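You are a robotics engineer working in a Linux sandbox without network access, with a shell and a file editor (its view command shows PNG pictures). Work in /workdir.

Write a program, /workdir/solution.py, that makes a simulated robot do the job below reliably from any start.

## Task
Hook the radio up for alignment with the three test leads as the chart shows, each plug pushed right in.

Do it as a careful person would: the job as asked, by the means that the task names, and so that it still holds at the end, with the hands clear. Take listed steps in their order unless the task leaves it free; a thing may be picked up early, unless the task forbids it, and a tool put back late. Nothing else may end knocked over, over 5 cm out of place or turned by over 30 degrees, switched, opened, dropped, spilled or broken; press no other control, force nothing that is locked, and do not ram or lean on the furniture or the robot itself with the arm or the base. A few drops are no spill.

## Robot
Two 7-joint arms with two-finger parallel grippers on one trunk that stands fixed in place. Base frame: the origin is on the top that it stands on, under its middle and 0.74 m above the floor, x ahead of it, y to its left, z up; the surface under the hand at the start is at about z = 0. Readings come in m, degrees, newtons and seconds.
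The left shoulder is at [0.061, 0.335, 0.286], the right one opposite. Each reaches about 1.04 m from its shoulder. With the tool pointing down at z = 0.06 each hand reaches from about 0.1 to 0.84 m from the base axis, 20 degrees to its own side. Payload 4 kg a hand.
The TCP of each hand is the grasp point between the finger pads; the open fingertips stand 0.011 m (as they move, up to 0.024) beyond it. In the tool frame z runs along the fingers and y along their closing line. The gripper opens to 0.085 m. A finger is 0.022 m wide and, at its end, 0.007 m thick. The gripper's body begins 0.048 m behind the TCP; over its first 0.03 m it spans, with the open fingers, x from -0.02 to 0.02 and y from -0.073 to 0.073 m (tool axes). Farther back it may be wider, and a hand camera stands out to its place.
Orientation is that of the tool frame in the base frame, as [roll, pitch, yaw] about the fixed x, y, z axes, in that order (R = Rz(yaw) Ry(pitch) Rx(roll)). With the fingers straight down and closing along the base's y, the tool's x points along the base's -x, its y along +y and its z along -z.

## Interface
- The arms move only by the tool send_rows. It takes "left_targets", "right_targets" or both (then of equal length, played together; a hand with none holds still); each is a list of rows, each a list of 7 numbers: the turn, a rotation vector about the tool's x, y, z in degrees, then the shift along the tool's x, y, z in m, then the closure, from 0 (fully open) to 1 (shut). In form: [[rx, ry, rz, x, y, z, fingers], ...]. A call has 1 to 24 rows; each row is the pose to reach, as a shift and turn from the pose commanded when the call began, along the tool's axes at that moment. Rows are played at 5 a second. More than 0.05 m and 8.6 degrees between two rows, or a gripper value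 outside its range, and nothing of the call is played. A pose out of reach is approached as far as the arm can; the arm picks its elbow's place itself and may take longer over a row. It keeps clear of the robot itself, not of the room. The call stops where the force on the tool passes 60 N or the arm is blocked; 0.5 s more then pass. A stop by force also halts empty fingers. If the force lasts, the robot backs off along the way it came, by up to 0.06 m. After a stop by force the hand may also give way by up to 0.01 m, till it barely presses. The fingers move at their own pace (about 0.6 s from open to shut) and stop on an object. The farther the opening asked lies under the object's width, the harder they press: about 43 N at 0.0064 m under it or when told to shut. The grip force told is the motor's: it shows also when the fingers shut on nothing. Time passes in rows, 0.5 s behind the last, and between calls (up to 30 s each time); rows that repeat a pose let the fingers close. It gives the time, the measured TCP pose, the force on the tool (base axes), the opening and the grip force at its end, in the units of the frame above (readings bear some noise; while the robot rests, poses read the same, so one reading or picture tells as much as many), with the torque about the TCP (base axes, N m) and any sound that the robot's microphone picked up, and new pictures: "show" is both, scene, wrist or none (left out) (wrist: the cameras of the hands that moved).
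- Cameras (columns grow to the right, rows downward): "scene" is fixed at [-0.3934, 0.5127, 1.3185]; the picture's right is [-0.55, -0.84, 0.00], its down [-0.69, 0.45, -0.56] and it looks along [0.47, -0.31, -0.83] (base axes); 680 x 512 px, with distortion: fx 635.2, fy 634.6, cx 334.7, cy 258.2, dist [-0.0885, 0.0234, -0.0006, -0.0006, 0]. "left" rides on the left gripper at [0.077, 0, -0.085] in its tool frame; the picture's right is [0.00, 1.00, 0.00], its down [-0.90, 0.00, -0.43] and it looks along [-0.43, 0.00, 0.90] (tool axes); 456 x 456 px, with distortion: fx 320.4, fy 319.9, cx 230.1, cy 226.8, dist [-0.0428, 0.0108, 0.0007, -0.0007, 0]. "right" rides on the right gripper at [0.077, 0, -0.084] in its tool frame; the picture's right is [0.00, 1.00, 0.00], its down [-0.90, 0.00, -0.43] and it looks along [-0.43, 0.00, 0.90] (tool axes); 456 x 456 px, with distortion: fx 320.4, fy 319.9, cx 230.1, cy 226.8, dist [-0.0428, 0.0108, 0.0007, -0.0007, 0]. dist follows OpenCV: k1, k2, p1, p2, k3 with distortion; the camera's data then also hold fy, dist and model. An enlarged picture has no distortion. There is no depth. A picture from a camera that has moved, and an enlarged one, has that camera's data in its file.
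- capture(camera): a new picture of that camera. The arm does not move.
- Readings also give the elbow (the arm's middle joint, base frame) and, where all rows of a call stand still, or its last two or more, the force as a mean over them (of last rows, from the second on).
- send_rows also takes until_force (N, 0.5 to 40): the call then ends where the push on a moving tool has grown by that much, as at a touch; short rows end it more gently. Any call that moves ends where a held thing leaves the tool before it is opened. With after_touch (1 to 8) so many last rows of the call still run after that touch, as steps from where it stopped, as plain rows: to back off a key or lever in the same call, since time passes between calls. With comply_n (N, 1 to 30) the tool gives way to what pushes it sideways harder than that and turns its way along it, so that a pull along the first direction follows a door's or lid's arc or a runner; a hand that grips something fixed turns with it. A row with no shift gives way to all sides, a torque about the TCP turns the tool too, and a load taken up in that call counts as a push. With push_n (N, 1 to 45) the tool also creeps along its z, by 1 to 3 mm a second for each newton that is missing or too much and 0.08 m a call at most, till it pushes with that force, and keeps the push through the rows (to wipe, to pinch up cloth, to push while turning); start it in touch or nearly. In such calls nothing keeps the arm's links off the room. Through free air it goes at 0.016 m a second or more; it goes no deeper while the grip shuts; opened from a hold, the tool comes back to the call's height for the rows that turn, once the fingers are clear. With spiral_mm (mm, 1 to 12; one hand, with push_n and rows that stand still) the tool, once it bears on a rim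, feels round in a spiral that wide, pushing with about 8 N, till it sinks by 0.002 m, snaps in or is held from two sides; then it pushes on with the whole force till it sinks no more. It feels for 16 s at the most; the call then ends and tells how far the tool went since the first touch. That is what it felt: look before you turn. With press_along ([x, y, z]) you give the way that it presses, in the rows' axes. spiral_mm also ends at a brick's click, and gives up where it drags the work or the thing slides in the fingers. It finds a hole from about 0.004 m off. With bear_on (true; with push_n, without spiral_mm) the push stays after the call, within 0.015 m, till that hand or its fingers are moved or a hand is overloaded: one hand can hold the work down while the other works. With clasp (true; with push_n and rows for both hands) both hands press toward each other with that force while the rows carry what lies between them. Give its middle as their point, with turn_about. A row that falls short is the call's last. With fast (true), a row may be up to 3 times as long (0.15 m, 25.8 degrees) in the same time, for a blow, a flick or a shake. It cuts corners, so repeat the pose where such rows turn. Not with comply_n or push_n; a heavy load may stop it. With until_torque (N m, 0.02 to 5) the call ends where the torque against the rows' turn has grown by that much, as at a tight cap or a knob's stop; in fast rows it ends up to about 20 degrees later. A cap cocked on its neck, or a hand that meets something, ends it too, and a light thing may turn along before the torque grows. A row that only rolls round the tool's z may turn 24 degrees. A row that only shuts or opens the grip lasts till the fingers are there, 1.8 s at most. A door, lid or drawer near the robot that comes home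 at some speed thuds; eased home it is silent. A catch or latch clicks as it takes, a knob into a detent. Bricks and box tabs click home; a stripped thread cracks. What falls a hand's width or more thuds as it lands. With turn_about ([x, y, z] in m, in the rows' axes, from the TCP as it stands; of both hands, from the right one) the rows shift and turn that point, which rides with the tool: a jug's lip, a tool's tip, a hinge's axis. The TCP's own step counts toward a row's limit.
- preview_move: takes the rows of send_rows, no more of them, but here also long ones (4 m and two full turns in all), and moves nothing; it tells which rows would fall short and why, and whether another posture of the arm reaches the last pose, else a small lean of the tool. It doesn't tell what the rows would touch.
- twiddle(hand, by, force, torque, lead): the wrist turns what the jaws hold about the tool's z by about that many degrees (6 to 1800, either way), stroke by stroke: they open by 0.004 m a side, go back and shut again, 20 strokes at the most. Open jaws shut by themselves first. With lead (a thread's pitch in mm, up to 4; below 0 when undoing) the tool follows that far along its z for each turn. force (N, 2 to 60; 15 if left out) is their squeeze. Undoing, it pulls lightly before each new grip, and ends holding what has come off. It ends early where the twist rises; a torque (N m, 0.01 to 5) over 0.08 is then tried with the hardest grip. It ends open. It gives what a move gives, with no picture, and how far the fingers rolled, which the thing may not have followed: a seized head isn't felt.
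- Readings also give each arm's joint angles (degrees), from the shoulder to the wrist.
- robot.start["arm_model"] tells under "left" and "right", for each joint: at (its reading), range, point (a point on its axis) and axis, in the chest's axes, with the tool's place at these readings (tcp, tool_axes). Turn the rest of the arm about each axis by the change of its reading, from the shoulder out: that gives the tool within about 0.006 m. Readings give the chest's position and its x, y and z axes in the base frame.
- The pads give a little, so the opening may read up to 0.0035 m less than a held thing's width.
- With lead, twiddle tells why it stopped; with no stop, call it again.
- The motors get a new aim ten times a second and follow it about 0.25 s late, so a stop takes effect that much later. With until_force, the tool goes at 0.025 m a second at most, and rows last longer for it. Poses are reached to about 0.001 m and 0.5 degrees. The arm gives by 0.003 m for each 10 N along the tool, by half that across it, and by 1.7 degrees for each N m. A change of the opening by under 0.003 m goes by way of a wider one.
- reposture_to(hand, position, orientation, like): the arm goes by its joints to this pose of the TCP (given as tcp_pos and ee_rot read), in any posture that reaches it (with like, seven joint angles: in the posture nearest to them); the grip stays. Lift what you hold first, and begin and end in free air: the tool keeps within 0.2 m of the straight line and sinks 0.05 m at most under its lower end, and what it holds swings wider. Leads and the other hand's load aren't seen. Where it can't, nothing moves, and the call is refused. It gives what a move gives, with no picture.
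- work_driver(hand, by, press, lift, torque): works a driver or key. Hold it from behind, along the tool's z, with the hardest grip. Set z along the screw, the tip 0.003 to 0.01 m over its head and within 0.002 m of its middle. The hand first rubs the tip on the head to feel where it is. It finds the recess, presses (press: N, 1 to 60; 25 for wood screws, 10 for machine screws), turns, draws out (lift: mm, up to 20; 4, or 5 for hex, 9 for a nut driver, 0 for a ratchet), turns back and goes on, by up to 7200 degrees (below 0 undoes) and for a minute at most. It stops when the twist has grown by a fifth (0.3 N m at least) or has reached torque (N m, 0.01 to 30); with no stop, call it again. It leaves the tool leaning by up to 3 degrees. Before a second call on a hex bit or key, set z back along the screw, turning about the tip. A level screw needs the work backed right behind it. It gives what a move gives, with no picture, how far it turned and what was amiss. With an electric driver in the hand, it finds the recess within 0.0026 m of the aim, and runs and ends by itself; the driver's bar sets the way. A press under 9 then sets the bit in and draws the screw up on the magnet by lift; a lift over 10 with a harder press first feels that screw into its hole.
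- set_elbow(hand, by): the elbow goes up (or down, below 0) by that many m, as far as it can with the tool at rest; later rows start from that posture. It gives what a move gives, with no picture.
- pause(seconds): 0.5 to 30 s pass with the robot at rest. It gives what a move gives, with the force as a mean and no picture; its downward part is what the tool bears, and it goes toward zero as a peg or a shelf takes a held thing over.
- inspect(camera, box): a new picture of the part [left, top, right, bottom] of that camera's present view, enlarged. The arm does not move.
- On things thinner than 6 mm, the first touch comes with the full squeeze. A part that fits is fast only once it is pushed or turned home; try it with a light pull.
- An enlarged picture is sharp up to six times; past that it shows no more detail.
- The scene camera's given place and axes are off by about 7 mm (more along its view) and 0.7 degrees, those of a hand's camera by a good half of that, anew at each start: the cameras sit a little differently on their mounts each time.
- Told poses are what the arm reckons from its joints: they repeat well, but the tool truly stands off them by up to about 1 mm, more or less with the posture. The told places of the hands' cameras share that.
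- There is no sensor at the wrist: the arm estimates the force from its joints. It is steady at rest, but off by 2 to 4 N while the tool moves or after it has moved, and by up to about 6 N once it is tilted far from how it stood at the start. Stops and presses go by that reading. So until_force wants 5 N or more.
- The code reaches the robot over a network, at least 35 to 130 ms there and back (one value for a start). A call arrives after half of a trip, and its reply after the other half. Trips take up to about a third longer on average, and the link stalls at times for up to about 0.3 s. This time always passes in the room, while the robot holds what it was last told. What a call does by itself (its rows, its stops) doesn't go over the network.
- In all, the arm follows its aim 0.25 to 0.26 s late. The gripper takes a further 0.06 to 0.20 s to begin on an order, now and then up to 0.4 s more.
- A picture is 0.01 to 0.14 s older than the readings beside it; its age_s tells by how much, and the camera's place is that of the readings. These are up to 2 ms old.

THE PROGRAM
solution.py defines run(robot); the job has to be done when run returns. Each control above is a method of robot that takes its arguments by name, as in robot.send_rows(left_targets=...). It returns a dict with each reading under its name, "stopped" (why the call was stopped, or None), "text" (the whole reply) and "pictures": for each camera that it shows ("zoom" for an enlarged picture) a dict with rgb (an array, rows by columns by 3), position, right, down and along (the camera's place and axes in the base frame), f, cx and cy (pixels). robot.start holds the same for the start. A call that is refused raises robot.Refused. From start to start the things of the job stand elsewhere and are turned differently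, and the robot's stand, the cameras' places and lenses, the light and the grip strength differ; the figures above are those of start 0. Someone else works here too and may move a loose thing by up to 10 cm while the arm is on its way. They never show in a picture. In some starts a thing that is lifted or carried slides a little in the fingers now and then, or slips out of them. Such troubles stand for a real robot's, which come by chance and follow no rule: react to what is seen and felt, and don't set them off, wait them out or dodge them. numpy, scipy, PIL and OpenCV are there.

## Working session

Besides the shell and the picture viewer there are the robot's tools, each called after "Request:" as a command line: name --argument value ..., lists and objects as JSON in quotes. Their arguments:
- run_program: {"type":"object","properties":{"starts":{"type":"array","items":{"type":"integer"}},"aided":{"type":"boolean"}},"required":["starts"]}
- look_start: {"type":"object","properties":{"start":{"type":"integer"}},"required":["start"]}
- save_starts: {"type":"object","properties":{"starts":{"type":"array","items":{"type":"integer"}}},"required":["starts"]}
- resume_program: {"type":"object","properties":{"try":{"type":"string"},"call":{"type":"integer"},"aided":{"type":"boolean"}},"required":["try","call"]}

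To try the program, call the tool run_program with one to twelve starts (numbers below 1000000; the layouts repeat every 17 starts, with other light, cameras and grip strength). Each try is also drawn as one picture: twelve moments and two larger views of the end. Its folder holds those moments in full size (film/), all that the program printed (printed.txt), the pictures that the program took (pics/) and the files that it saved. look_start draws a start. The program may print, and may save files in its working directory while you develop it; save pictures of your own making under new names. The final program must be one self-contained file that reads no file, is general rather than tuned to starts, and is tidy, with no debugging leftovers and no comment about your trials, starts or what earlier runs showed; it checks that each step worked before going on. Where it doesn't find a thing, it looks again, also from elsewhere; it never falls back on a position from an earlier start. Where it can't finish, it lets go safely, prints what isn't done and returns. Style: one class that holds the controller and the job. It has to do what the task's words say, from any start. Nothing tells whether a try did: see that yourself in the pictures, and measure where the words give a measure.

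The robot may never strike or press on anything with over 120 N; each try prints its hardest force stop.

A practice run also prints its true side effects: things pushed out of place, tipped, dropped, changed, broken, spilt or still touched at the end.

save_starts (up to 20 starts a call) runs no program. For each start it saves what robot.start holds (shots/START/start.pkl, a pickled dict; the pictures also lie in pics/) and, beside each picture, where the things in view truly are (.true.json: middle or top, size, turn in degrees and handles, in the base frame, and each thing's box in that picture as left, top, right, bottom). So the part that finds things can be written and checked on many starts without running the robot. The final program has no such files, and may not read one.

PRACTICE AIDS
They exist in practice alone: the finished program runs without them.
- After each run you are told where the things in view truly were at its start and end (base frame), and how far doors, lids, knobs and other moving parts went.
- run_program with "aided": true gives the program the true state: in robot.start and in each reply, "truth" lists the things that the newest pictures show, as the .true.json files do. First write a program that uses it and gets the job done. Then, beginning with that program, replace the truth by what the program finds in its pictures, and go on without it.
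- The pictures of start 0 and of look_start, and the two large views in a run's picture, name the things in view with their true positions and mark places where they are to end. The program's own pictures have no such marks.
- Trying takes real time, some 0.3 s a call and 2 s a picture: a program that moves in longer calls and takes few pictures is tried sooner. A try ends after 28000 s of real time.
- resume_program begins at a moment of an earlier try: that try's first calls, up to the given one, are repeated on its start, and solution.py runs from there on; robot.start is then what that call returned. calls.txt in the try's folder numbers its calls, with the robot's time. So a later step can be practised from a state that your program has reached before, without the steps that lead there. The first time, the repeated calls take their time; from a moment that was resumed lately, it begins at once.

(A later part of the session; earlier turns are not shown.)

```bash
cd /workdir && cat dev/p1_*.py dev/p2_*.py dev/p3_*.py
```

```text
"""Hooks the radio up for alignment with the three test leads.

For each lead, one hand takes a plug off the bench with a slanted grip and lifts it until the other plug hangs
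free. The other hand takes that one in the air. Each hand then sets its plug over its socket by sight and pushes it
in until it snaps home. Lengths are in m, and angles in degrees unless they are rotation vectors.
"""
from collections import namedtuple
from contextlib import suppress
from functools import lru_cache
from itertools import product

import cv2
import numpy as np
from scipy.spatial.transform import Rotation, Slerp

HANDS = ("left", "right")
OTHER = {"left": "right", "right": "left"}
SIDE = {"left": 1.0, "right": -1.0}
AHEAD, LEFT, UP = np.eye(3)

JOINT_MARGIN = 5.0
WOUND_WRIST = 45.0  # past this roll, the wrist has too little room left for the turns of plugging in
FINGERTIP = 0.024
FULL_OPENING = 0.085
PLUG_OPENING = 0.034

# Instruments: place along the board (to the left), width and paint.
INSTRUMENTS = {"generator": (0.2675, 0.15, (60, 110, 140)), "radio": (0.0875, 0.18, (230, 218, 175)),
               "meter": (-0.1075, 0.18, (150, 150, 153)), "speaker": (-0.2775, 0.13, (135, 75, 45))}
# Sockets: their instrument, and their place to the left of its middle.
SOCKETS = {"AF OUT": ("generator", 0.0375), "RF OUT": ("generator", -0.0375),
           "AERIAL": ("radio", 0.06), "PICK-UP": ("radio", 0.0), "SPEAKER": ("radio", -0.06),
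           "3 OHM": ("meter", 0.06), "15 OHM": ("meter", 0.0), "OUT": ("meter", -0.06), "IN": ("speaker", 0.0)}
# What the chart shows: for each lead, the socket at its left end and at its right end.
CHART = {"red": {"left": "RF OUT", "right": "AERIAL"}, "yellow": {"left": "SPEAKER", "right": "15 OHM"},
         "blue": {"left": "OUT", "right": "IN"}}
PANEL_HEIGHT, PANEL_DEPTH, SOCKET_ROW, SOCKET_RADIUS = 0.068, 0.13, -0.04, 0.011
CHART_WIDTH, CHART_LENGTH, CHART_LEAN = 0.42, 0.305, 30.0
WHITE, BLACK = (230, 228, 222), (55, 55, 57)

BODY_WIDTH, BODY_LENGTH, BOOT_LENGTH = 0.014, 0.032, 0.010
PIN_LENGTH = {"red": 0.0095, "yellow": 0.030, "blue": 0.030}
PIN_RADIUS = {"red": 0.00275, "yellow": 0.0032, "blue": 0.0032}
LEAD_PAINT = {"red": (215, 45, 40), "yellow": (235, 195, 40), "blue": (35, 70, 205)}
HUES = {"red": (1.0, 13.0), "yellow": (47.0, 20.0), "blue": (232.0, 17.0)}
SLANTS, STEEP_SLANTS = (30, 35, 40, 45), (60, 75, 90, 110, 130)
NO_ROLL = np.array([1, 1, 1, 1, 1, 0])
GRIP_DOUBT = (0.004, 0.001, 0.004, 0.015, 0.15, 0.1)
LYING_DOUBT = (0.0001, 0.01, 0.01, 0.2, 0.003, 0.05)
FREE_DOUBT = (0.015, 0.015, 0.015, 0.1, 0.1, 0.3)
GRIP_FIT = 0.4
LEAD_SPAN = 0.26
HANG_HEIGHT, HANG_DROP = 0.53, 0.335

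Plug = namedtuple("Plug", "centre top across along")
View = namedtuple("View", "rgb position axes focal centre")
Sight = namedtuple("Sight", "view shade outline")
Aim = namedtuple("Aim", "mouth from_two_sides")
Goal = namedtuple("Goal", "position axes cost then wound_cost", defaults=(0.0, (), 0.0))


class Setback(Exception):
    """A step did not work out."""


class Shortfall(Setback):
    """An arm did not get to a pose, though nothing stopped it."""


def unit(v):
    v = np.asarray(v, float)
    return v / np.maximum(np.linalg.norm(v, axis=-1, keepdims=True), 1e-12)


def norm(v):
    return np.linalg.norm(v, axis=-1)


def turn(rotvec):
    """Rotation matrix of a rotation vector in radians."""
    return Rotation.from_rotvec(rotvec).as_matrix()


def heading(degrees):
    """Level unit vector that is turned by that much from straight ahead."""
    return np.array([np.cos(np.radians(degrees)), np.sin(np.radians(degrees)), 0.0])


def slanted_axes(along, side, slant):
    """Tool axes for a plug that points `along`, with the hand `slant` degrees off its axis toward `side`."""
    side = unit(side - along * (side @ along))
    s, c = np.sin(np.radians(slant)), np.cos(np.radians(slant))
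    z, x = along * c - side * s, along * s + side * c
    return np.column_stack([x, np.cross(z, x), z])


# ---------------------------------------------------------------- arm model

def arm_frames(arm, q):
    """TCP, tool axes, joint places and joint axes for rows of joint angles."""
    q = np.atleast_2d(q)
    angle = np.radians(q - arm["at"])[:, :, None, None]
    steps = np.eye(3) + np.sin(angle) * arm["cross"] + (1 - np.cos(angle)) * (arm["cross"] @ arm["cross"])
    axes = np.broadcast_to(np.eye(3), (len(q), 3, 3))
    place = np.broadcast_to(arm["point"][0], (len(q), 3))
    places, pivots = [], []
    for i in range(7):
        places.append(place)
        pivots.append(axes @ arm["axis"][i])
        axes = axes @ steps[:, i]
        place = place + axes @ (arm["point"][i + 1] - arm["point"][i])
    return place, axes @ arm["tool"], np.stack(places, 1), np.stack(pivots, 1)


def arm_solve(arm, position, axes, q, rounds=40):
    """Joint angles near each row of q that reach the pose, and which rows got there."""
    q = np.array(np.atleast_2d(q), float)
    for _ in range(rounds):
        tcp, tool, places, pivots = arm_frames(arm, q)
        twist = Rotation.from_matrix(axes @ tool.transpose(0, 2, 1)).as_rotvec()
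        error = np.hstack([position - tcp, 0.3 * twist])
        reached = norm(error) < 2e-4
        if reached.all():
            break
        jt = np.concatenate([np.cross(pivots, tcp[:, None] - places), 0.3 * pivots], 2)
        pull = np.linalg.solve(jt.transpose(0, 2, 1) @ jt + 1e-4 * np.eye(6), error[..., None])
        step = np.degrees(jt @ pull)[..., 0]
        q += step * np.minimum(1, 25 / (np.abs(step).max(1, keepdims=True) + 1e-9))
    return q, reached


def joint_room(arm, q):
    """Degrees that are left to the nearest joint limit."""
    return np.minimum(q - arm["range"][:, 0], arm["range"][:, 1] - q).min(-1)


def read_arm(start, hand):
    model = start["arm_model"][hand]
    axis = unit(model["axis"])
    u, _, vt = np.linalg.svd(np.array(model["tool_axes"]).T)
    return {"at": np.array(model["at"]), "range": np.array(model["range"]), "axis": axis, "tool": u @ vt,
            "point": np.vstack([model["point"], model["tcp"]]) + start["chest position"],
            "cross": np.cross(np.eye(3), axis[:, None])}


def arm_postures(arm, position, axes, near, rng, seeds):
    """Postures for each of several poses: the joint angles, and the pose that each row reaches."""
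    which = np.repeat(np.arange(len(position)), seeds)
    q = rng.uniform(arm["range"][:, 0], arm["range"][:, 1], (len(which), 7))
    q[::seeds] = near
    q, reached = arm_solve(arm, position[which], axes[which], q, 30)
    q, which = q[reached], which[reached]
    if not len(q):
        return q, which
    q = np.vstack([q, q * [1, -1, 1, 1, 1, 1, 1] + [180, 0, 180, 0, 0, 0, 0]])
    q = np.vstack([q, q * [1, 1, 1, 1, 1, -1, 1] + [0, 0, 0, 0, 180, 0, 180]])
    which = np.tile(which, 4)
    q, reached = arm_solve(arm, position[which], axes[which], q, 5)
    q = (q + 180) % 360 - 180
    reached &= (joint_room(arm, q) > JOINT_MARGIN) & (np.abs(q[:, [2, 4]]) < 120).all(1) & (q[:, 5] > 0)
    return q[reached], which[reached]


def arm_follow(arm, q, positions, axes):
    """Postures that the arm takes along paths of poses (paths by steps), and which paths it can follow."""
    q = np.broadcast_to(q, (len(positions), 7))
    limit = np.minimum(JOINT_MARGIN, joint_room(arm, q) - 1)
    track, followed = [], np.ones(len(q), bool)
    for k in range(positions.shape[1]):
        after, reached = arm_solve(arm, positions[:, k], axes[:, k], q, 4)
        followed &= reached & (np.abs(after - q).max(1) < 20) & (joint_room(arm, after) > limit)
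        track.append(after)
        q = after
    return np.stack(track, 1), followed


def tool_balls(opening):
    """Balls (x, y, z, radius) in the tool frame that cover wrist, cameras, gripper and fingers."""
    half = opening / 2
    reach = FINGERTIP - 0.013 * (opening / FULL_OPENING) ** 2
    balls = [(0, 0, z, 0.05) for z in (-0.26, -0.22, -0.18, -0.145)]
    balls += [(0, 0, -0.112, 0.047), (0.083, 0, -0.098, 0.027), (0.055, 0, -0.152, 0.03)]
    for s in (-1, 1):
        balls += [(0.055, s * 0.03, -0.152, 0.03), (0, s * 0.02, -0.078, 0.028), (0, s * 0.05, -0.075, 0.027),
                  (0, s * (0.03 + half / 2), -0.045, 0.025), (0, s * (half + 0.012), reach - 0.045, 0.017),
                  (0, s * (half + 0.006), reach - 0.024, 0.012)]
        balls += [(x, s * (half + 0.004), reach - 0.004, 0.004) for x in (-0.007, 0.007)]
    return np.array(balls)


def arm_balls(arm, q, tool):
    """Centres and radii of balls that cover the arm: 5 of the column, 6 upper arm, 6 forearm, then the tool."""
    tcp, axes, places, _ = arm_frames(arm, q)
    shoulder, elbow, wrist = places[:, 1:2], places[:, 3:4], places[:, 5:6]
    share = np.linspace(0, 1, 7)[1:, None]
    column = shoulder - UP * np.linspace(0.25, 0, 5)[:, None]
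    centres = np.concatenate([column, shoulder + share * (elbow - shoulder), elbow + share * (wrist - elbow),
                              tcp[:, None] + tool[:, :3] @ axes.transpose(0, 2, 1)], 1)
    radii = np.r_[[0.055] * 4, 0.07, [0.06] * 5, 0.075, [0.055] * 5, 0.06, tool[:, 3]]
    return centres.astype(np.float32), radii.astype(np.float32)


def ball_gap(centres, radii, other_centres, other_radii):
    """Least gap between two sets of balls, for each posture."""
    squared = ((centres ** 2).sum(-1)[..., None] + (other_centres ** 2).sum(-1)[..., None, :]
               - 2 * centres @ np.swapaxes(other_centres, -1, -2))
    return ((np.sqrt(np.maximum(squared, 0)) - other_radii).min(-1) - radii).min(-1)


def box(low, high, origin=np.zeros(3), axes=np.eye(3)):
    """A box between two corners of a frame, as its middle, axes and half sizes."""
    low, high = np.array(low, float), np.array(high, float)
    return origin + axes @ (low + high) / 2, axes, np.abs(high - low) / 2


def box_distance(points, boxes):
    """Distance of points from the nearest box; below zero inside."""
    flat = np.ascontiguousarray(np.reshape(points, (-1, 3)).T, np.float32)
    nearest = np.full(flat.shape[1], np.inf, np.float32)
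    for middle, axes, half in boxes:
        out = np.abs(np.float32(axes.T) @ flat - np.float32(axes.T @ middle)[:, None]) - np.float32(half)[:, None]
        distance = np.sqrt((np.maximum(out, 0) ** 2).sum(0)) + np.minimum(out.max(0), 0)
        nearest = np.minimum(nearest, distance)
    return nearest.reshape(np.shape(points)[:-1])


def place_frame(place):
    """Origin and axes of a place (x, y, turn) on the bench."""
    return np.array([place[0], place[1], 0.0]), turn(UP * np.radians(place[2]))


def placed(place, points):
    origin, axes = place_frame(place)
    return origin + points @ axes.T


def chart_frame(place):
    """Origin (middle of the lower edge) and axes of the leaning chart."""
    origin, axes = place_frame(place)
    return origin, axes @ turn(LEFT * np.radians(CHART_LEAN))


def plug_axes(plug):
    return np.column_stack(plug[1:])


def carried(plug, origin, axes):
    """A plug that is given in a frame, in the frame that holds that one."""
    return Plug(origin + axes @ plug.centre, *(axes @ plug_axes(plug)).T)


def moved(plug, change):
    """The plug after a shift and a turn, both in its own axes."""
    return carried(Plug(change[:3], *turn(change[3:6]).T), plug.centre, plug_axes(plug))


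def plug_at(centre, along, roll=0.0):
    """A plug with a flat on top, or rolled from that about its axis."""
    return Plug(centre, *(slanted_axes(along, UP + 1e-3 * AHEAD, 0) @ turn(UP * np.radians(roll))).T)


def grip_place(slant, depth):
    """Middle of the plug's body in the tool frame, its axis `depth` inside the foremost corner of the pads."""
    s, c = np.sin(np.radians(slant)), np.cos(np.radians(slant))
    corner = np.array([-0.011 * np.clip((90 - slant) / 25, -1, 1), 0, FINGERTIP])
    return corner + depth * np.array([c, 0, -s]) + 0.003 * np.array([s, 0, c])


def grip_slant(grip):
    return np.degrees(np.arctan2(grip.along[0], grip.along[2]))


# ---------------------------------------------------------------- pictures

def picture_axes(picture):
    return np.column_stack([picture["right"], picture["down"], picture["along"]])


def project(view, points):
    local = (points - view.position) @ view.axes
    return view.centre + view.focal * local[..., :2] / np.maximum(local[..., 2:], 1e-3)


def sight_line(view, pixel):
    return unit(view.axes @ np.r_[(pixel - view.centre) / view.focal, 1])


def scale_at(view, point):
    """Pixels for each metre at that point."""
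    return view.focal / max((point - view.position) @ view.axes[:, 2], 0.03)


def sample(image, pixels):
    """Values of a picture at rows of pixels; NaN outside it."""
    return cv2.remap(image, np.float32(pixels), None, cv2.INTER_LINEAR, borderValue=(np.nan,) * 3)


def tint(view, colour):
    """How much each pixel has the lead's colour, from 0 to 1."""
    hue, saturation, value = cv2.split(cv2.cvtColor(cv2.GaussianBlur(view.rgb, (0, 0), 0.9), cv2.COLOR_RGB2HSV))
    middle, spread = HUES[colour]
    off = ((hue - middle + 180) % 360 - 180) / spread
    return np.clip((saturation * value / (value + 8) - 0.2) / 0.6, 0, 1) / (1 + off ** 4)


def gloom(view):
    """How dark and grey each pixel is, as sockets and fingers are."""
    _, saturation, value = cv2.split(cv2.cvtColor(cv2.GaussianBlur(view.rgb, (0, 0), 0.9), cv2.COLOR_RGB2HSV))
    return -np.log(value + 8) - saturation * value / (value + 8)


def grid(*ranges):
    return np.stack(np.meshgrid(*ranges, indexing="ij"), -1).reshape(-1, len(ranges))


def around(reach, step):
    return np.arange(-reach, reach + step / 2, step)


def ring(radius, count, height=0.0):
    angles = (np.arange(count) + 0.5) * 2 * np.pi / count
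    return np.column_stack([radius * np.cos(angles), radius * np.sin(angles), np.full(count, height)])


def outline(view, corners, part=slice(None), count=80):
    """Points round the outline of a convex part, as weights of the corners, and their normals in the picture."""
    pixels, one = project(view, corners[part]), np.eye(len(corners))[part]
    hull = cv2.convexHull(np.float32(pixels), returnPoints=False).ravel()
    sides = pixels[np.roll(hull, -1)] - pixels[hull]
    way = np.r_[0, np.cumsum(norm(sides) + 1e-6)]
    share, side = np.modf(np.interp((np.arange(count) + 0.5) / count * way[-1], way, np.arange(len(way))))
    side = side.astype(int)
    weights = (1 - share[:, None]) * one[hull[side]] + share[:, None] * one[np.roll(hull, -1)[side]]
    return weights, unit(sides[side, ::-1] * [1, -1])


@lru_cache
def plug_corners(colour):
    """Corners of a plug's eight-sided body (32), boot (16) and pin (16). The pin points along z."""
    radius, half, pin = BODY_WIDTH / 2 / np.cos(np.pi / 8), BODY_LENGTH / 2, PIN_RADIUS[colour]
    rings = [(radius - 0.0004, half), (radius, half - 0.0004), (radius, 0.001 - half), (radius - 0.001, -half),
             (0.0045, -half), (0.0032, -half - BOOT_LENGTH), (pin, half), (pin, half + PIN_LENGTH[colour])]
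    return np.vstack([ring(size, 8, height) for size, height in rings])
< truncated lines 344-365 >
...are * one[16 + facing]
    normals = unit((project(view, front) - project(view, rear))[facing, ::-1] * [1, -1])
    pixels, step = project(view, weights @ corners), 0.0015 * scale_at(view, corners[0]) * normals
    fall = np.nansum(sample(view.rgb, pixels - step) - sample(view.rgb, pixels + step), (0, 2))
    return np.vstack(weights), np.tile(normals * np.where(fall < 0, -1, 1)[:, None], (len(share), 1))


def plug_sights(view, colour):
    return [Sight(view, tint(view, colour), plug_outline),
            Sight(view, 1.5 * np.log(cv2.GaussianBlur(view.rgb.sum(2), (0, 0), 0.9) + 20), plug_creases)]


def outline_scores(sight, corners, shifts, slack=0.0008):
    """For each shift of a body, the share of its outline across which the shade falls off."""
    weights, normals = sight.outline(sight.view, corners)
    pixels = project(sight.view, weights @ corners + shifts[:, None])
    step = slack * scale_at(sight.view, corners[0]) * normals
    fall = sample(sight.shade, pixels - step) - sample(sight.shade, pixels + step)
    return np.clip(np.nan_to_num(fall) / 0.3, -1, 1).mean(1)


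def trace(sight, corners, reach):
    """Edges of the shade within `reach` pixels of a body's outline: weights, normals, and pixels (NaN for none)."""
    weights, normals = sight.outline(sight.view, corners)
    pixels = project(sight.view, weights @ corners)
    steps = np.arange(-int(reach) - 2, int(reach) + 3)
    profile = sample(sight.shade, pixels[:, None] + steps[:, None] * normals[:, None])
    fall = np.nan_to_num(profile[:, :-4] - profile[:, 4:]) * (1 - 0.4 * (steps[2:-2] / reach) ** 2)
    pixels = pixels + steps[2:-2][fall.argmax(1), None] * normals
    colours = sample(sight.view.rgb, pixels[:, None] + np.linspace(-3, 3, 13)[:, None] * normals[:, None])
    colours -= colours[:, -1:]
    inside = (colours * colours[:, :1]).sum(2) / ((colours[:, :1] ** 2).sum(2) + 1e-6)
    fine = inside.sum(1) / 2 - 3.25
    fine[(fall.max(1) < 0.1) | (np.abs(fine) > 2.5)] = np.nan
    return weights, normals, pixels + fine[:, None] * normals


def fit_outlines(sights, bodies, doubt, reach, first=None):
    """Fits numbers so that the outlines of bodies lie on edges.

    `bodies` gives for these numbers the corners of one body for each sight. The numbers are zero to within their
    doubt, and the edges are within `reach` at first. Returns the numbers and, for each sight, the share of the
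    outline that lies on an edge.
    """
    def misses(numbers):
        return [np.nan_to_num(((project(sight.view, weights @ corners) - pixels) * normals).sum(1), nan=99.0)
                for sight, corners, (weights, normals, pixels) in zip(sights, bodies(numbers * doubt), edges)]

    doubt = np.asarray(doubt, float)
    numbers = np.zeros(len(doubt)) if first is None else first / doubt
    for share in (1, 1, 0.6, 0.4, 0.2, 0.1, 0, 0):
        shapes = bodies(numbers * doubt)
        reaches = [3 + share * reach * scale_at(sight.view, corners[0]) for sight, corners in zip(sights, shapes)]
        edges = list(map(trace, sights, shapes, reaches))
        slack = np.concatenate([np.full(len(edge[0]), pixels / 4) for edge, pixels in zip(edges, reaches)])
        miss, step = np.concatenate(misses(numbers)), np.zeros(len(doubt))
        slopes = np.array([np.concatenate(misses(numbers + 0.01 * one)) - miss for one in np.eye(len(doubt))]) / 0.01
        for _ in range(5):
            weighted = slopes / (slack * (1 + ((miss + step @ slopes) / (2 * slack)) ** 2)) ** 2
            step = -np.linalg.solve(weighted @ slopes.T + np.eye(len(doubt)), weighted @ miss + numbers)
        numbers = numbers + step
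    return numbers * doubt, np.array([np.exp(-(miss / 1.2) ** 2).mean() for miss in misses(numbers)])


def see_fingers(view, tcp, axes):
    """How far off their true place (tool axes) the wide open fingertips appear; None if they are not seen well."""
    edge = np.array([(-10.7, 0, -35), (-10.7, 0, -3.3), (-9.7, 0, -1), (-7.4, 0, 0), (7.4, 0, 0), (9.7, 0, -1),
                     (9.7, 6, -1)]) / 1000 + [0, FULL_OPENING / 2, 0.011]
    fingers, sight = [tcp + (edge * [1, side, 1]) @ axes.T for side in (-1, 1)], Sight(view, gloom(view), outline)
    shifts = grid(around(0.011, 0.001), around(0.011, 0.001), around(0.021, 0.0015)) @ view.axes.T
    first = shifts[sum(outline_scores(sight, finger, shifts) for finger in fingers).argmax()]
    roll = np.outer([-1, 1], view.axes[:, 1])[:, None]
    numbers, shares = fit_outlines([sight] * 2, lambda numbers: fingers + numbers[:3] + numbers[3] * roll,
                                   [0.005, 0.005, 0.005, 0.0005], 0.0005, np.r_[first, 0])
    return numbers[:3] @ axes if shares.min() > 0.25 else None


def socket_corners(mouth):
    return mouth + ring(SOCKET_RADIUS, 40)


def see_socket(view, mouth, reach):
    """Where on the panel the socket near `mouth` appears; None if it is not seen well."""
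    sight, shifts = Sight(view, gloom(view), outline), grid(around(reach, 0.001), around(reach, 0.001), [0.0])
    corners = socket_corners(mouth)
    first = shifts[outline_scores(sight, corners, shifts).argmax()]
    shift, shares = fit_outlines([sight], lambda shift: [corners + shift], [0.01, 0.01, 0.0002], 0.001, first)
    return mouth + shift if shares[0] > 0.3 else None


def panel_patches(name, shift=0.0):
    """Coloured patches (middle, half sizes, colour) of an instrument's panel, `shift` to the left."""
    _, width, paint = INSTRUMENTS[name]
    patches = [(0, 0, PANEL_DEPTH / 2, width / 2, paint)]
    patches += [(SOCKET_ROW, y, 0.0098, 0.0098, BLACK) for owner, y in SOCKETS.values() if owner == name]
    if name == "speaker":
        patches += [(0.018, 0, 0.022, 0.022, BLACK)]
    else:
        patches += [(0.024, 0.017, 0.02, 0.042, WHITE), (0.025, 0.031 - width / 2, 0.011, 0.011, BLACK)]
    return [((x, y + shift, PANEL_HEIGHT), (a, b, 0), colour) for x, y, a, b, colour in patches]


def chart_patches():
    """Coloured patches of the chart, in its own frame."""
    patches = [(0, CHART_LENGTH / 2, CHART_WIDTH / 2, CHART_LENGTH / 2, WHITE)]
    for height, (colour, ends) in zip((0.23, 0.165, 0.1), CHART.items()):
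        patches += [(0, height - 0.009, 0.064, 0.005, LEAD_PAINT[colour])]
        patches += [(0.131 * SIDE[end], height, 0.067, 0.028, INSTRUMENTS[SOCKETS[name][0]][2])
                    for end, name in ends.items()]
    return [((0, y, z), (0, a, b), colour) for y, z, a, b, colour in patches]


def tone(rgb):
    """Colours on a scale on which the light only adds, and on which hue counts for more than brightness."""
    logs = np.log(np.float32(rgb) + 25)
    return logs - 0.6 * logs.mean(-1, keepdims=True)


def likeness(views, points, colours, places, blur):
    """For each place (x, y, turn) of the points, how well they match their colours, and the share of them in view."""
    spun = np.exp(1j * np.radians(places[:, 2:])) * (points[:, 0] + 1j * points[:, 1])
    points = np.stack(np.broadcast_arrays(places[:, :1] + spun.real, places[:, 1:2] + spun.imag, points[:, 2]), -1)
    total, count = 0.0, 1e-9
    for view in views:
        soft = cv2.GaussianBlur(tone(view.rgb), (0, 0), blur * view.focal / norm(points.mean((0, 1)) - view.position))
        down, right = (np.indices(soft.shape[:2]) - view.centre[::-1, None, None]) / view.focal
        soft[(down > 0.53) | ((down > 0.1) & (np.abs(right) > 0.29))] = np.nan  # the gripper's part of the picture
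        seen = sample(soft, project(view, points))
        there = np.isfinite(seen)
        number = there.sum(1, keepdims=True)
        a, b = [np.where(there, values, np.float32(0)) for values in (seen, tone(colours))]
        a, b = [(values - values.sum(1, keepdims=True) / np.float32(number + 1e-6)) * there for values in (a, b)]
        match = (a * b).sum((1, 2)) / np.sqrt((a * a).sum((1, 2)) * (b * b).sum((1, 2)) + 0.1)
        total, count = total + match * number[:, 0, 0], count + number[:, 0, 0]
    return total / count, count / len(colours)


def locate(views, patches, place, reach, lean=0.0):
    """The place (x, y, turn) within reach of the given one at which the patches show, and their likeness there."""
    middles, halves, paints = map(np.array, zip(*patches))
    points = np.random.default_rng(0).uniform((middles - halves).min(0), (middles + halves).max(0), (1500, 3))
    inside = (np.abs(points[:, None] - middles) < halves + 1e-6).all(2)
    colours = paints[::-1][inside[:, ::-1].argmax(1)][inside.any(1)]
    points = points[inside.any(1)] @ turn(LEFT * np.radians(lean)).T
    for step, count in ((0.015, 200), (0.005, 600), (0.0015, 1500)):
        steps = step * np.array([1, 1, 200])
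        places = place + grid(*map(around, reach, steps))
        match, share = likeness(views, points[:count], colours[:count], places, step / 2.5)
        best = np.argmax(match * share / (share + 0.15))
        place, reach = places[best], steps * 4 / 3
    return place, match[best] * min(1.0, share[best] / 0.5)


def plug_body(colour, plug, change=np.zeros(6)):
    """Corners of a plug after a small change of its pose."""
    plug = moved(plug, change)
    return plug.centre + plug_corners(colour) @ plug_axes(plug).T


def blobs(view, colour, distance):
    """Pixels in the middle of patches of the lead's colour that are as thick as a plug, the most marked first."""
    shrink = min(1.0, 1000 * distance / view.focal)
    shade = cv2.resize(tint(view, colour), None, fx=shrink, fy=shrink, interpolation=cv2.INTER_AREA)
    scale = shrink * view.focal / distance
    thin, wide = [cv2.getStructuringElement(cv2.MORPH_ELLIPSE, (int(size * scale) | 1,) * 2) for size in (0.0085, 0.04)]
    thick = cv2.morphologyEx(shade, cv2.MORPH_OPEN, thin) - cv2.morphologyEx(shade, cv2.MORPH_OPEN, wide)
    found = []
    for level in (0.6, 0.45, 0.33, 0.22, 0.15):
        _, labels, sizes, middles = cv2.connectedComponentsWithStats(np.uint8(thick > level))
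        areas = sizes[:, 4] / (scale ** 2 * BODY_WIDTH * BODY_LENGTH)
        taken = {0, *(labels[int(y), int(x)] for x, y in found)}
        found += [middles[k] for k in np.argsort(np.abs(areas - 1)) if k not in taken and 0.25 < areas[k] < 3.5]
    return [(middle + 0.5) / shrink - 0.5 for middle in found]


def boot_sign(sight, plug):
    """Above zero where the black boot and the cable show behind the plug rather than in front of it."""
    steps = BODY_LENGTH / 2 + np.array([0.004, 0.006, 0.008, 0.013, 0.015, 0.017])
    pixels = project(sight.view, plug.centre + np.outer([-1, 1], steps)[..., None] * plug.along)
    signs = np.hstack([-0.5 * np.log(sample(sight.view.rgb, pixels[:, :3]).max(2) + 8),
                       sample(sight.shade, pixels[:, 3:])])
    return np.nan_to_num(signs[0] - signs[1]).sum() / 3


def see_plug(view, colour, guesses, doubt):
    """The plug that fits the view best among those near the guesses, and how well it fits (0 to 1)."""
    sights, tried, fits = plug_sights(view, colour), [], []
    shifts = grid(around(0.012, 0.002), around(0.012, 0.002), [0.0])
    if doubt is not LYING_DOUBT:
        shifts = shifts @ view.axes.T
    for guess in guesses:
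        scores = outline_scores(sights[0], plug_body(colour, guess), shifts, 0.002)
        guess = guess._replace(centre=guess.centre + shifts[scores.argmax()])
        tried.append((scores.max() + 0.3 * np.tanh(2 * boot_sign(sights[0], guess)), guess))
    for _, guess in sorted(tried, key=lambda entry: -entry[0])[:6]:
        change, _ = fit_outlines(sights[:1], lambda change: [plug_body(colour, guess, change)], doubt, 0.003)
        change, shares = fit_outlines(sights, lambda change: [plug_body(colour, guess, change)] * 2, doubt, 0.0015,
                                      change)
        plug = moved(guess, change)
        fits.append((plug, shares @ [0.75, 0.25] * (boot_sign(sights[0], plug) > 0.1)))
    return max(fits, key=lambda fit: fit[1])


def front_outline(view, corners):
    """The outline of a plug's front end. Farther back, the pads mirror its colour."""
    weights, normals = plug_outline(view, corners)
    front = (weights @ plug_corners("red"))[:, 2] > 0.009
    return weights[front], normals[front]


def boot_outline(view, corners):
    """The edge between a plug's rear face and its black boot."""
    weights, normals = outline(view, corners, slice(32, 48))
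    rim = weights[:, 32:40].sum(1) > 0.999
    return weights[rim], -normals[rim]


def gripped_sights(view, colour):
    body, creases = plug_sights(view, colour)
    light = np.log(cv2.GaussianBlur(view.rgb, (0, 0), 0.9).max(2) + 8)
    return [body._replace(outline=front_outline), Sight(view, light + body.shade / 2, boot_outline), creases]


def see_gripped(view, colour, plug):
    """The plug between the fingers, which may have slid and swivelled, the roll of its flats, and how well it fits."""
    def body(change, roll):
        return plug_body(colour, moved(plug, change * NO_ROLL), np.r_[np.zeros(5), roll + change[5]])

    sights, fits = gripped_sights(view, colour), []
    shifts = grid(around(0.005, 0.005), around(0.003, 0.0005), around(0.012, 0.0005))
    for swivel, roll in [*product((0.0, -0.15, 0.15), (0.0, -0.25, 0.25)), (-0.4, 0.0), (0.4, 0.0)]:
        corners = body(np.array([0, 0, 0, 0, swivel, 0]), roll)
        scores = sum(outline_scores(sight, corners, shifts @ plug_axes(plug).T) for sight in sights[:2])
        change, shares = fit_outlines(sights, lambda change: [body(change, roll)] * 3, GRIP_DOUBT, 0.0015,
                                      np.r_[shifts[np.argmax(scores - 8 * norm(shifts))], 0, swivel, 0])
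        fits.append((moved(plug, change * NO_ROLL), roll + change[5], shares.mean() - 0.1 * abs(change[4])))
    return max(fits, key=lambda fit: fit[2])


def see_over_socket(own, side, colour, plug, roll, mouth):
    """Refines a gripped plug and the socket under it with a view from the side, whose own place is less sure.

    None where the cable or a finger hides too much in that view.
    """
    def bodies(numbers):
        body = plug_body(colour, moved(plug, numbers[:6] * NO_ROLL), np.r_[np.zeros(5), roll + numbers[5]])
        shapes = [body] * 3 + [socket_corners(mouth + numbers[6:9])]
        return shapes + [corners + numbers[9:] for corners in shapes]

    sights = [sight for view in (own, side)
              for sight in (*gripped_sights(view, colour), Sight(view, gloom(view), outline))]
    shifts = grid(around(0.009, 0.0005), around(0.009, 0.0005), [0.0]) @ side.axes.T
    shift = shifts[np.argmax(outline_scores(sights[-1], socket_corners(mouth), shifts) - 25 * norm(shifts))]
    numbers, shares = fit_outlines(sights, bodies, [*GRIP_DOUBT, 0.003, 0.003, 0.001, 0.003, 0.003, 0.003], 0.002,
                                   np.r_[np.zeros(9), shift])
    front, boot, _, socket = shares[4:]
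    if front + boot < 1 or socket < 0.4 or norm(numbers[:3]) > 0.005:
        return None
    return moved(plug, numbers[:6] * NO_ROLL), mouth + numbers[6:9]
```

```bash
cd /workdir && cat dev/p4_ctrl.py dev/p5_see.py
```

```text
class HookUp:
    """The controller and the job."""

    def __init__(self, robot):
        self.robot = robot
        self.state = dict(robot.start)
        self.rng = np.random.default_rng(1)
        self.arms = {hand: read_arm(robot.start, hand) for hand in HANDS}
        self.opening = {hand: FULL_OPENING for hand in HANDS}
        self.held = {hand: None for hand in HANDS}
        self.mounts = {}
        for hand in HANDS:
            tcp, axes = self.pose(hand)
            picture = robot.start["pictures"][hand]
            self.mounts[hand] = axes.T @ (picture["position"] - tcp), axes.T @ picture_axes(picture)
        self.board = None
        self.chart = None
        self.places = {}
        self.seated = set()
        self.colour = None
        self.last_seen = {}

    # ------------------------------------------------------------ readings

    def pose(self, hand):
        axes = Rotation.from_euler("xyz", self.state[f"{hand}_ee_rot"], degrees=True).as_matrix()
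        return np.array(self.state[f"{hand}_tcp_pos"], float), axes

    def joints(self, hand):
        return np.array(self.state[f"{hand}_joint angles"], float)

    def force(self, hand):
        return np.array(self.state[f"{hand}_ft_force"], float)

    def width(self, hand):
        return self.state[f"{hand}_width"]

    def has_body(self, hand):
        return 0.0105 < self.width(hand) < 0.0165

    def held_plug(self, hand):
        """The plug in that hand, in the base frame."""
        return carried(self.held[hand], *self.pose(hand))

    def pin_tip(self, hand):
        plug = self.held_plug(hand)
        return plug.centre + (BODY_LENGTH / 2 + PIN_LENGTH[self.colour]) * plug.along

    def note_held(self, hand, plug):
        """Notes how a plug, given in the base frame, sits in that hand."""
        tcp, axes = self.pose(hand)
        self.held[hand] = carried(plug, -axes.T @ tcp, axes.T)

    def socket(self, name):
        instrument, offset = SOCKETS[name]
        return placed(self.places[instrument], np.array([SOCKET_ROW, offset, PANEL_HEIGHT]))

    # ------------------------------------------------------------ the room

    def obstacles(self):
        """Boxes for bench, walls, shelf, mast and the things of the job; generous ones for what is not found yet."""
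        middle, doubt = (0.0, 0.14) if self.board is None else (self.board[1], 0.0)
        boxes = [box([-1, -2, -1], [2, 2, 0]), box([0.70, -2, -1], [2, 2, 2]), box([0.44, -2, 0.69], [1, 2, 1.3]),
                 box([-2, -2, -1], [2, middle + doubt - 0.635, 2]), box([0, middle + 0.68, 0], [1, 2, 0.05]),
                 box([-0.3, -0.05, 0], [0.06, 0.05, 0.2]), box([-0.4, -0.1, 0.2], [0.0, 0.1, 1.0])]
        if self.board is None:
            boxes.append(box([0.12, -0.5, 0], [0.34, 0.5, 0.09]))
        else:
            boxes.append(box([-0.085, -0.35, 0], [0.085, 0.35, 0.012], *place_frame(self.board)))
        for name, place in self.places.items():
            half = INSTRUMENTS[name][1] / 2
            boxes.append(box([-PANEL_DEPTH / 2, -half, 0], [PANEL_DEPTH / 2, half, PANEL_HEIGHT], *place_frame(place)))
            if name != "speaker":
                boxes.append(box([0.01, 0.008 - half, 0], [0.038, 0.046 - half, 0.081], *place_frame(place)))
        if self.chart is None:
            boxes.append(box([0, -0.5, 0], [0.1, 0.5, CHART_LENGTH], *chart_frame(np.array([0.32, 0, 0]))))
        else:
            half = CHART_WIDTH / 2 + 0.008
            boxes.append(box([-0.008, -half, 0], [0.03, half, CHART_LENGTH + 0.008], *chart_frame(self.chart)))
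            boxes.append(box([0.1, -half, 0], [0.2, half, 0.18], *place_frame(self.chart)))
        for name in self.seated:
            boxes.append(box([-0.009, -0.009, 0], [0.009, 0.009, 0.06], self.socket(name)))
        return boxes

    def arches(self):
        """Boxes round the leads that are in place, which the hands keep out of where they can."""
        ends = [np.array([self.socket(name) for name in pair.values()]) for pair in CHART.values()
                if all(name in self.seated for name in pair.values())]
        return [box(pair.min(0) - [0.015, 0.005, 0], pair.max(0) + [ahead, 0.005, height])
                for pair in ends for ahead, height in ((0.025, 0.14), (0.12, 0.05))]

    def clearance(self, hand, q, alone=False):
        """For each posture the least gap to the room and the robot, and the gap to the leads in place.

        With `alone`, the other arm is taken to have moved out of the way.
        """
        other, parts = OTHER[hand], slice(5 if alone else None)
        tool = tool_balls(self.width(hand))
        if self.held[hand] is not None:
            tip = self.held[hand].centre + self.held[hand].along * (BODY_LENGTH / 2)
            tool = np.vstack([tool, [*tip, 0.0]])
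        centres, radii = arm_balls(self.arms[hand], q.reshape(-1, 7), tool)
        beside, beside_radii = arm_balls(self.arms[other], self.joints(other), tool_balls(self.width(other)))
        gap = np.min([(box_distance(centres[:, 5:], self.obstacles()) - radii[5:]).min(1),
                      ball_gap(centres[:, 5:], radii[5:], beside[0, parts], beside_radii[parts]) - 0.015,
                      ball_gap(centres[:, 16:], radii[16:], centres[:, :9], radii[:9]) - 0.008], 0)
        lead_gap = (box_distance(centres[:, 16:], self.arches()) - radii[16:]).min(1)
        return gap.reshape(q.shape[:-1]), lead_gap.reshape(q.shape[:-1])

    # ------------------------------------------------------------ planning

    def rate(self, hand, q, goals, which, alone=False):
        """Cost of standing at the goals in these postures; infinite where the moves that follow would fail."""
        arm = self.arms[hand]
        track, followed = q[:, None], np.ones(len(q), bool)
        if len(goals[0].then):
            corners = np.array([[goal.position, *goal.then] for goal in goals])[which]
            legs = np.linspace(corners[:, :-1], corners[:, 1:], 4, axis=2)[:, :, 1:].reshape(len(q), -1, 3)
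            axes = np.array([goal.axes for goal in goals])[which]
            after, followed = arm_follow(arm, q, legs, np.repeat(axes[:, None], legs.shape[1], 1))
            track = np.concatenate([track, after], 1)
        gap, lead_gap = self.clearance(hand, track, alone)
        elbow_height, twist = arm_frames(arm, q)[2][:, 3, 2], (q[:, [0, 2, 4]] / [130, 90, 90]) ** 2
        cost = (np.array([goal.cost for goal in goals])[which]
                + np.maximum(25 - joint_room(arm, track).min(1), 0) ** 2 / 200
                + 40 * np.maximum(0.03 - gap[:, 0], 0) + 40 * np.maximum(0.01 - lead_gap.min(1), 0)
                + 4 * np.maximum(0.62 - elbow_height, 0) + (twist + twist ** 2).sum(1)
                + np.array([goal.wound_cost for goal in goals])[which] * (q[:, 6] > WOUND_WRIST))
        return np.where(followed & (gap[:, 0] > 0.001) & (gap.min(1) > -0.001), cost, np.inf)

    def postures(self, hand, goals, alone=False):
        """Postures that serve any of the goals: the joint angles, their goal and their cost."""
        if not goals:
            return np.zeros((0, 7)), np.zeros(0, int), np.zeros(0)
        q, which = arm_postures(self.arms[hand], np.array([goal.position for goal in goals]),
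                                np.array([goal.axes for goal in goals]), self.joints(hand), self.rng,
                                int(np.clip(600 // len(goals), 6, 80)))
        cost = self.rate(hand, q, goals, which, alone) if len(q) else np.zeros(0)
        usable = np.isfinite(cost)
        return q[usable], which[usable], cost[usable]

    def plan(self, hand, goals, by_rows, spread):
        """The best of many ways to any of the goals, as its cost, its goal and its postures; None if none is clear.

        Ways run through joint space with one bend. By rows the arm places its elbow itself, so there the postures
        are those that it will take. A hand that holds a plug keeps near the straight line.
        """
        arm, now = self.arms[hand], self.joints(hand)
        q, which, cost = self.postures(hand, goals)
        if not len(q):
            return None
        order = np.argsort(cost + norm(q - now) / 100)
        chosen = np.r_[order[:30], order[(len(order) * self.rng.random(130) ** 3).astype(int)]]
        q, which, cost = q[chosen], which[chosen], cost[chosen]
        scatter = spread * self.rng.random((len(q), 1, 1)) * (np.arange(len(q)) >= 30)[:, None, None]
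        share = np.linspace(0, 1, 33)[1:, None]
        bend = 1 - np.abs(2 * share - 1)
        track = now + share * (q - now)[:, None] + bend * scatter * self.rng.normal(0, 25, (len(q), 1, 7))
        followed = joint_room(arm, track).min(1) > min(JOINT_MARGIN, joint_room(arm, now) - 1)
        positions, axes = arm_frames(arm, track.reshape(-1, 7))[:2]
        positions, axes, kind = positions.reshape(len(q), -1, 3), axes.reshape(len(q), -1, 3, 3), True
        if self.held[hand] is not None:
            here = arm_frames(arm, now)[0]
            straight = here + share * (positions[:, -1:] - here)
            if by_rows:
                positions = straight + bend * scatter * self.rng.normal([0, 0, 0.01], 0.015, (len(q), 1, 3))
            twists_lead = self.anchor(hand) is not None and np.einsum("pkij,pij->pk", axes, axes[:, 0]).min(1) < -0.7
            kind = (norm(positions - straight).max(1) < 0.07) & np.logical_not(twists_lead)
        if by_rows:
            track, followed = arm_follow(arm, now, positions, axes)
        track, which, cost = track[followed & kind], which[followed & kind], cost[followed & kind]
        if not len(track):
            return None
        if by_rows:
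            cost = self.rate(hand, track[:, -1], goals, which)
        gap, lead_gap = self.clearance(hand, track)
        least = np.minimum(0, self.clearance(hand, now[None])[0] - 0.002 + 0.1 * np.maximum(share[:, 0] - 0.1, 0))
        cost = (cost + norm(np.diff(track, axis=1)).sum(1) / 100 + 60 * np.maximum(0.03 - gap, 0).mean(1)
                + 100 * np.maximum(0.02 - lead_gap, 0).mean(1))
        cost[(gap < least).any(1)] = np.inf
        best = np.argmin(cost)
        if np.isinf(cost[best]):
            return None
        return cost[best], goals[which[best]], np.vstack([now, track[best]])

    # ------------------------------------------------------------ moving

    def send(self, hand, shifts, twists=None, **options):
        """Plays shifts and turns (rotation vectors), given in the base axes from the present pose."""
        axes = self.pose(hand)[1]
        shifts = np.atleast_2d(shifts)
        twists = np.zeros_like(shifts) if twists is None else twists
        closure = np.full((len(shifts), 1), 1 - self.opening[hand] / FULL_OPENING)
        rows = np.hstack([np.degrees(twists @ axes), shifts @ axes, closure])
        try:
            reply = self.robot.send_rows(**{f"{hand}_targets": rows.tolist()}, **options)
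        except self.robot.Refused as refusal:
            raise Shortfall(f"a move of the {hand} hand was refused ({refusal})") from refusal
        self.state.update(reply)
        return reply

    def follow(self, hand, positions, axes, pace=0.03):
        """Moves the tool along a path of poses, easing in and out, by `pace` a row at most."""
        turns = Rotation.from_matrix(axes)
        rows = np.maximum(norm(np.diff(positions, axis=0)) / pace,
                          np.degrees((turns[1:] * turns[:-1].inv()).magnitude()) / 7.0)
        clock = np.r_[0, np.cumsum(1.5 * rows + 1e-6)]
        calls = int(np.ceil(clock[-1] / 24))
        count = max(2, int(np.ceil(clock[-1] / calls)))
        share = np.arange(1, count + 1) / count
        for call in range(calls):
            times = np.minimum((call + share ** 2 * (3 - 2 * share)) * clock[-1] / calls, clock[-1])
            tcp, now = self.pose(hand)
            shifts = np.column_stack([np.interp(times, clock, column) for column in np.transpose(positions)]) - tcp
            twists = (Slerp(clock, turns)(times) * Rotation.from_matrix(now.T)).as_rotvec()
            stopped = self.send(hand, shifts, twists)["stopped"]
            made = self.pose(hand)[0] - tcp
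            if stopped and "left the tool" not in stopped:
                back = shifts[:np.argmin(norm(shifts - made))][:-4:-1] - made
                self.send(hand, back if len(back) else -made)
            if stopped:
                raise Setback(stopped)
            if norm(made - shifts[-1]) > 0.008:
                raise Shortfall(f"the {hand} hand fell short")

    def slide(self, hand, position, axes=None, pace=0.02):
        """Moves the tool in a straight line."""
        tcp, now = self.pose(hand)
        self.follow(hand, np.array([tcp, position]), np.array([now, now if axes is None else axes]), pace)

    def feel(self, hand, position):
        """Moves the tool slowly in a straight line that ends at a touch. Returns how far it stayed from the place."""
        way = position - self.pose(hand)[0]
        count = int(np.clip(norm(way) / 0.004, 2, 24))
        self.send(hand, np.outer(np.arange(1, count + 1) / count, way), until_force=12)
        return norm(position - self.pose(hand)[0])

    def swing(self, hand, track):
        """Moves the hand by its joints along a planned way. Tells whether the robot took it."""
        middle = track[len(track) // 2]
        direct = norm(middle - (track[0] + track[-1]) / 2) < 1
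        for q in track[-1:] if direct else (middle, track[-1]):
            position, axes = arm_frames(self.arms[hand], q)[:2]
            orientation = Rotation.from_matrix(axes[0]).as_euler("xyz", degrees=True)
            try:
                self.state.update(self.robot.reposture_to(hand=hand, position=position[0].tolist(),
                                                          orientation=orientation.tolist(), like=q.tolist()))
            except self.robot.Refused:
                return False
            if self.state["stopped"]:
                raise Setback(f"the {hand} arm was stopped ({self.state['stopped']})")
        return True

    def travel(self, hand, goals, what):
        """Brings the hand to the best of the goals that it can get to, and returns that goal."""
        gain, pace = (0.7, 0.045) if self.held[hand] is None else (2.5, 0.022)
        for spread in (0.6, 1.2, 2.0, 3.0, 3.0) if goals else ():
            rows = self.plan(hand, goals, True, spread)
            joints = self.plan(hand, goals, False, spread)
            if joints and (not rows or joints[0] < rows[0] - gain) and self.swing(hand, joints[2]):
                return joints[1]
            if rows and norm(rows[2][0] - self.joints(hand)) < 1:
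                with suppress(Shortfall):
                    self.follow(hand, *arm_frames(self.arms[hand], rows[2])[:2], pace)
                    return rows[1]
        raise Setback(f"the {hand} hand finds no way to {what}")

    def set_opening(self, hand, opening):
        if opening != self.opening[hand]:
            self.opening[hand] = opening
            self.send(hand, np.zeros((2, 3)))
        if opening > 0:
            self.held[hand] = None

    def wait(self, seconds):
        self.state.update(self.robot.pause(seconds=seconds))

    def view_goal(self, hand, target, axes, distance, cost=0.0, aside=0.0):
        """The goal with these tool axes from which the camera sees the target clear of the fingers."""
        place, camera = self.mounts[hand]
        return Goal(target - axes @ (place + distance * camera @ unit([aside, -0.25, 1])), axes, cost)

    def park(self, hand):
        """Takes an empty hand out of the way, to its own side."""
        tcp = self.pose(hand)[0]
        if SIDE[hand] * tcp[1] > 0.29 and tcp[2] > 0.3:
            return
        self.travel(hand, [Goal(np.array([x, SIDE[hand] * y, 0.34]), slanted_axes(-UP, heading(way), 0), 5 * (0.45 - y))
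                           for x, y, way in product((0.3, 0.4), (0.3, 0.37, 0.45), range(0, 360, 45))], "its rest")

    # ------------------------------------------------------------ looking

    def look(self, hand, target=None, span=0.11):
        """A view from the hand's camera: all that it sees, or enlarged to about `span` round the target."""
        tcp, axes = self.pose(hand)
        place, camera = self.mounts[hand]
        lens = self.robot.start["pictures"][hand]
        view = View(None, tcp + axes @ place, axes @ camera, lens["f"], np.array([lens["cx"], lens["cy"]]))
        size = side = len(lens["rgb"])
        left = top = 0
        if target is not None:
            side = int(np.clip(span * scale_at(view, target), size / 6, size))
            left, top = np.clip(project(view, target) - side / 2, 0, size - side).astype(int).tolist()
        picture = self.robot.inspect(camera=hand, box=[left, top, left + side, top + side])["pictures"]["zoom"]
        return View(np.float32(picture["rgb"]), view.position, picture_axes(picture), picture["f"],
                    np.array([picture["cx"], picture["cy"]]))

    def survey(self):
        """Finds how each camera truly sits on its hand, then the row of instruments and the chart."""
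        row = [patch for name, (shift, _, _) in INSTRUMENTS.items() for patch in panel_patches(name, shift)]
        views, checked = [], set()
        for x, y, way in ((0.24, 0.18, 180), (0.28, 0.3, 150), (0.18, 0.22, 100), (0.3, 0.18, 180)):
            for hand in HANDS:
                target = np.array([x, SIDE[hand] * y, PANEL_HEIGHT])
                self.travel(hand, [self.view_goal(hand, target, slanted_axes(-UP, heading(SIDE[hand] * (way - less)), lean),
                                                  0.42, less / 20) for less, lean in product((0, 15, 30), (5, 15))],
                            "look over the bench")
                view, (place, camera) = self.look(hand), self.mounts[hand]
                error = see_fingers(view, *self.pose(hand))
                if error is not None:
                    checked.add(hand)
                    self.mounts[hand] = place - error, camera
                    views.append(view._replace(position=view.position - self.pose(hand)[1] @ error))
            if len(checked) < len(HANDS):
                continue
            board, match = locate(views, row, np.array([0.27, 0, 0]), (0.135, 0.27, 15))
            if match < 0.6:
                continue
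            self.board = board
            self.places = {name: np.r_[placed(board, shift * LEFT)[:2], board[2]]
                           for name, (shift, _, _) in INSTRUMENTS.items()}
            chart, match = locate(views, chart_patches(), np.r_[placed(board, 0.16 * AHEAD)[:2], board[2]],
                                  (0.09, 0.3, 21), CHART_LEAN)
            if match > 0.55:
                self.chart = chart
                return
        if self.board is None:
            raise Setback("the instruments are not found")

    def follow_instrument(self, hand, name):
        """Checks that the instrument of that socket still stands where it did, and notes its new place if not."""
        instrument = SOCKETS[name][0]
        views, patches, place = [self.look(hand)], panel_patches(instrument), self.places[instrument]
        if locate(views, patches, place, (0, 0, 0))[1] < 0.4:
            place, match = locate(views, patches, place, (0.12, 0.12, 30))
            if match > 0.7:
                self.places[instrument] = place

    def rest_place(self, start, line):
        """Where the middle of a plug that comes along a line meets the bench or what stands on it."""
        points = start + np.outer(np.arange(0.05, 1.2, 0.0005), line)
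        return points[np.argmax(box_distance(points, self.obstacles()) < BODY_WIDTH / 2 + 0.00025)]

    def resting_plug(self, view, line):
        """The loose plug on that line of sight, whether it lies flat or askew; None if there is none."""
        spot = self.rest_place(view.position, line)
        plug, fit = see_plug(view, self.colour, [plug_at(spot, heading(way)) for way in range(0, 360, 10)], LYING_DOUBT)
        if fit < 0.65:
            guesses = [plug_at(spot + depth * line, heading(way) * np.cos(dip) - UP * np.sin(dip)) for depth, dip, way
                       in product((-0.03, 0.01), (-0.4, 0.0, 0.4, 0.8, 1.25), range(0, 360, 15))]
            askew, better = see_plug(view, self.colour, guesses, FREE_DOUBT)
            if better - 0.1 > fit and box_distance(askew.centre, self.obstacles()) > 0.002:
                plug, fit = askew, better - 0.1
        seated = any(norm(plug.centre - self.socket(name)) < 0.025 and plug.along[2] < -0.8 for name in self.seated)
        return plug if fit > 0.45 and not seated else None

    def search(self):
        """Looks over the bench from one place after another, and yields the loose plugs of the lead seen from each."""
        spots = [placed(self.board, np.array([x, side * y, 0.0])) for x, y in ((0.03, 0.48), (-0.05, 0.2), (0.2, 0.45))
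                 for side in ((1, -1) if self.socket(CHART[self.colour]["left"])[1] > self.board[1] else (-1, 1))]
        spots.append(placed(self.board, -0.08 * AHEAD))
        if self.colour in self.last_seen:
            spots.insert(0, self.last_seen[self.colour] * [1, 1, 0])
        for spot in spots:
            hand = "left" if spot[1] > 0 else "right"
            self.park(OTHER[hand])
            self.set_opening(hand, FULL_OPENING)
            self.travel(hand, [self.view_goal(hand, spot, slanted_axes(-UP, heading(way), lean), 0.45,
                                              abs(lean + 15) / 10 + 3 * abs(aside) + self.rng.random() / 2, aside)
                               for way, lean, aside in product(range(0, 360, 30), (-15, 0, 15), (-0.25, 0, 0.25))],
                        f"look for the {self.colour} lead")
            view, plugs = self.look(hand), []
            for pixel in blobs(view, self.colour, 0.42)[:6]:
                line = sight_line(view, pixel)
                plug = self.resting_plug(self.look(hand, self.rest_place(view.position, line)), line)
                if plug is not None and all(norm(plug.centre - known.centre) > 0.01 for known in plugs):
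                    plugs.append(plug)
                if len(plugs) == len(self.empty_sockets()):
                    break
            if plugs:
                self.last_seen[self.colour] = plugs[0].centre
                yield plugs

    def lines_near(self, view, target):
        """Lines of sight to the patches of the lead's colour that are most marked and nearest to the target."""
        distance = (target - view.position) @ view.axes[:, 2]
        lines = [sight_line(view, pixel) for pixel in blobs(view, self.colour, distance)]
        costs = [0.015 * rank + norm(np.cross(line, target - view.position)) for rank, line in enumerate(lines)]
        return [lines[k] for k in np.argsort(costs)[:3]]

    def look_again(self, hand, plug):
        """The resting plug as the hand sees it from close by."""
        view = self.look(hand, plug.centre)
        for line in self.lines_near(view, plug.centre):
            plug = self.resting_plug(view, line)
            if plug is not None:
                return plug
        raise Setback(f"the {self.colour} plug is not where it was")

    def upright_plug(self, view, target):
        """The plug that points down near the target; None if there is none."""
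        distances = norm(target - view.position) * np.linspace(0.8, 1.25, 7)
        for line in self.lines_near(view, target):
            guesses = [plug_at(view.position + far * line, -UP, roll) for far, roll in product(distances, (0, 15, 30))]
            plug, fit = see_plug(view, self.colour, guesses, FREE_DOUBT)
            if fit > 0.35:
                return plug
        return None

    def hanging_plug(self, hand, target, span, sway):
        """The plug that hangs near the target, once it moves by less than `sway` from one look to the next."""
        track, misses = [], 0
        for pause in (0, 0.5, 0, 1.9) * 8:
            view = self.look(hand, target, span)
            plug = self.upright_plug(view, target)
            if plug is None:
                misses += 1
                if misses > 2:
                    raise Setback(f"no {self.colour} plug is seen hanging")
            else:
                track = [*track[-2:], plug.centre]
                target = np.mean(track, 0)
                if len(track) == 3 and (np.ptp(track @ view.axes, axis=0) < sway * np.array([1, 1, 3])).all():
                    return plug._replace(centre=target)
            if pause:
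                self.wait(pause)
        raise Setback(f"the hanging {self.colour} plug does not come to rest")

    def sight_plug(self, hand, name, before=None):
        """Looks at the held plug over its socket, and notes how it sits in the hand.

        Returns the aim: the socket's mouth as that hand sees it. Where the look is poorer than the one before, the
        aim of that one stands.
        """
        plug = self.held_plug(hand)
        target = (plug.centre + self.socket(name)) / 2 + 0.01 * UP
        own = self.look(hand, target)
        plug, roll, fit = see_gripped(own, self.colour, plug)
        mouth = see_socket(own, self.socket(name), 0.012)
        if fit < GRIP_FIT or mouth is None:
            return None
        refined = see_over_socket(own, self.look(OTHER[hand], target), self.colour, plug, roll, mouth)
        if not refined and before and before.from_two_sides and norm(mouth - before.mouth) < 0.003:
            return before
        plug, mouth = refined or (plug, mouth)
        self.note_held(hand, plug)
        return Aim(mouth, bool(refined))

    def sight_grip(self, hand):
        """Looks how the plug sits in the fingers now, and tells whether it is seen there."""
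        if not self.has_body(hand):
            return False
        plug = self.held_plug(hand)
        plug, _, fit = see_gripped(self.look(hand, plug.centre, 0.09), self.colour, plug)
        if fit > GRIP_FIT:
            self.note_held(hand, plug)
        return fit > GRIP_FIT
```

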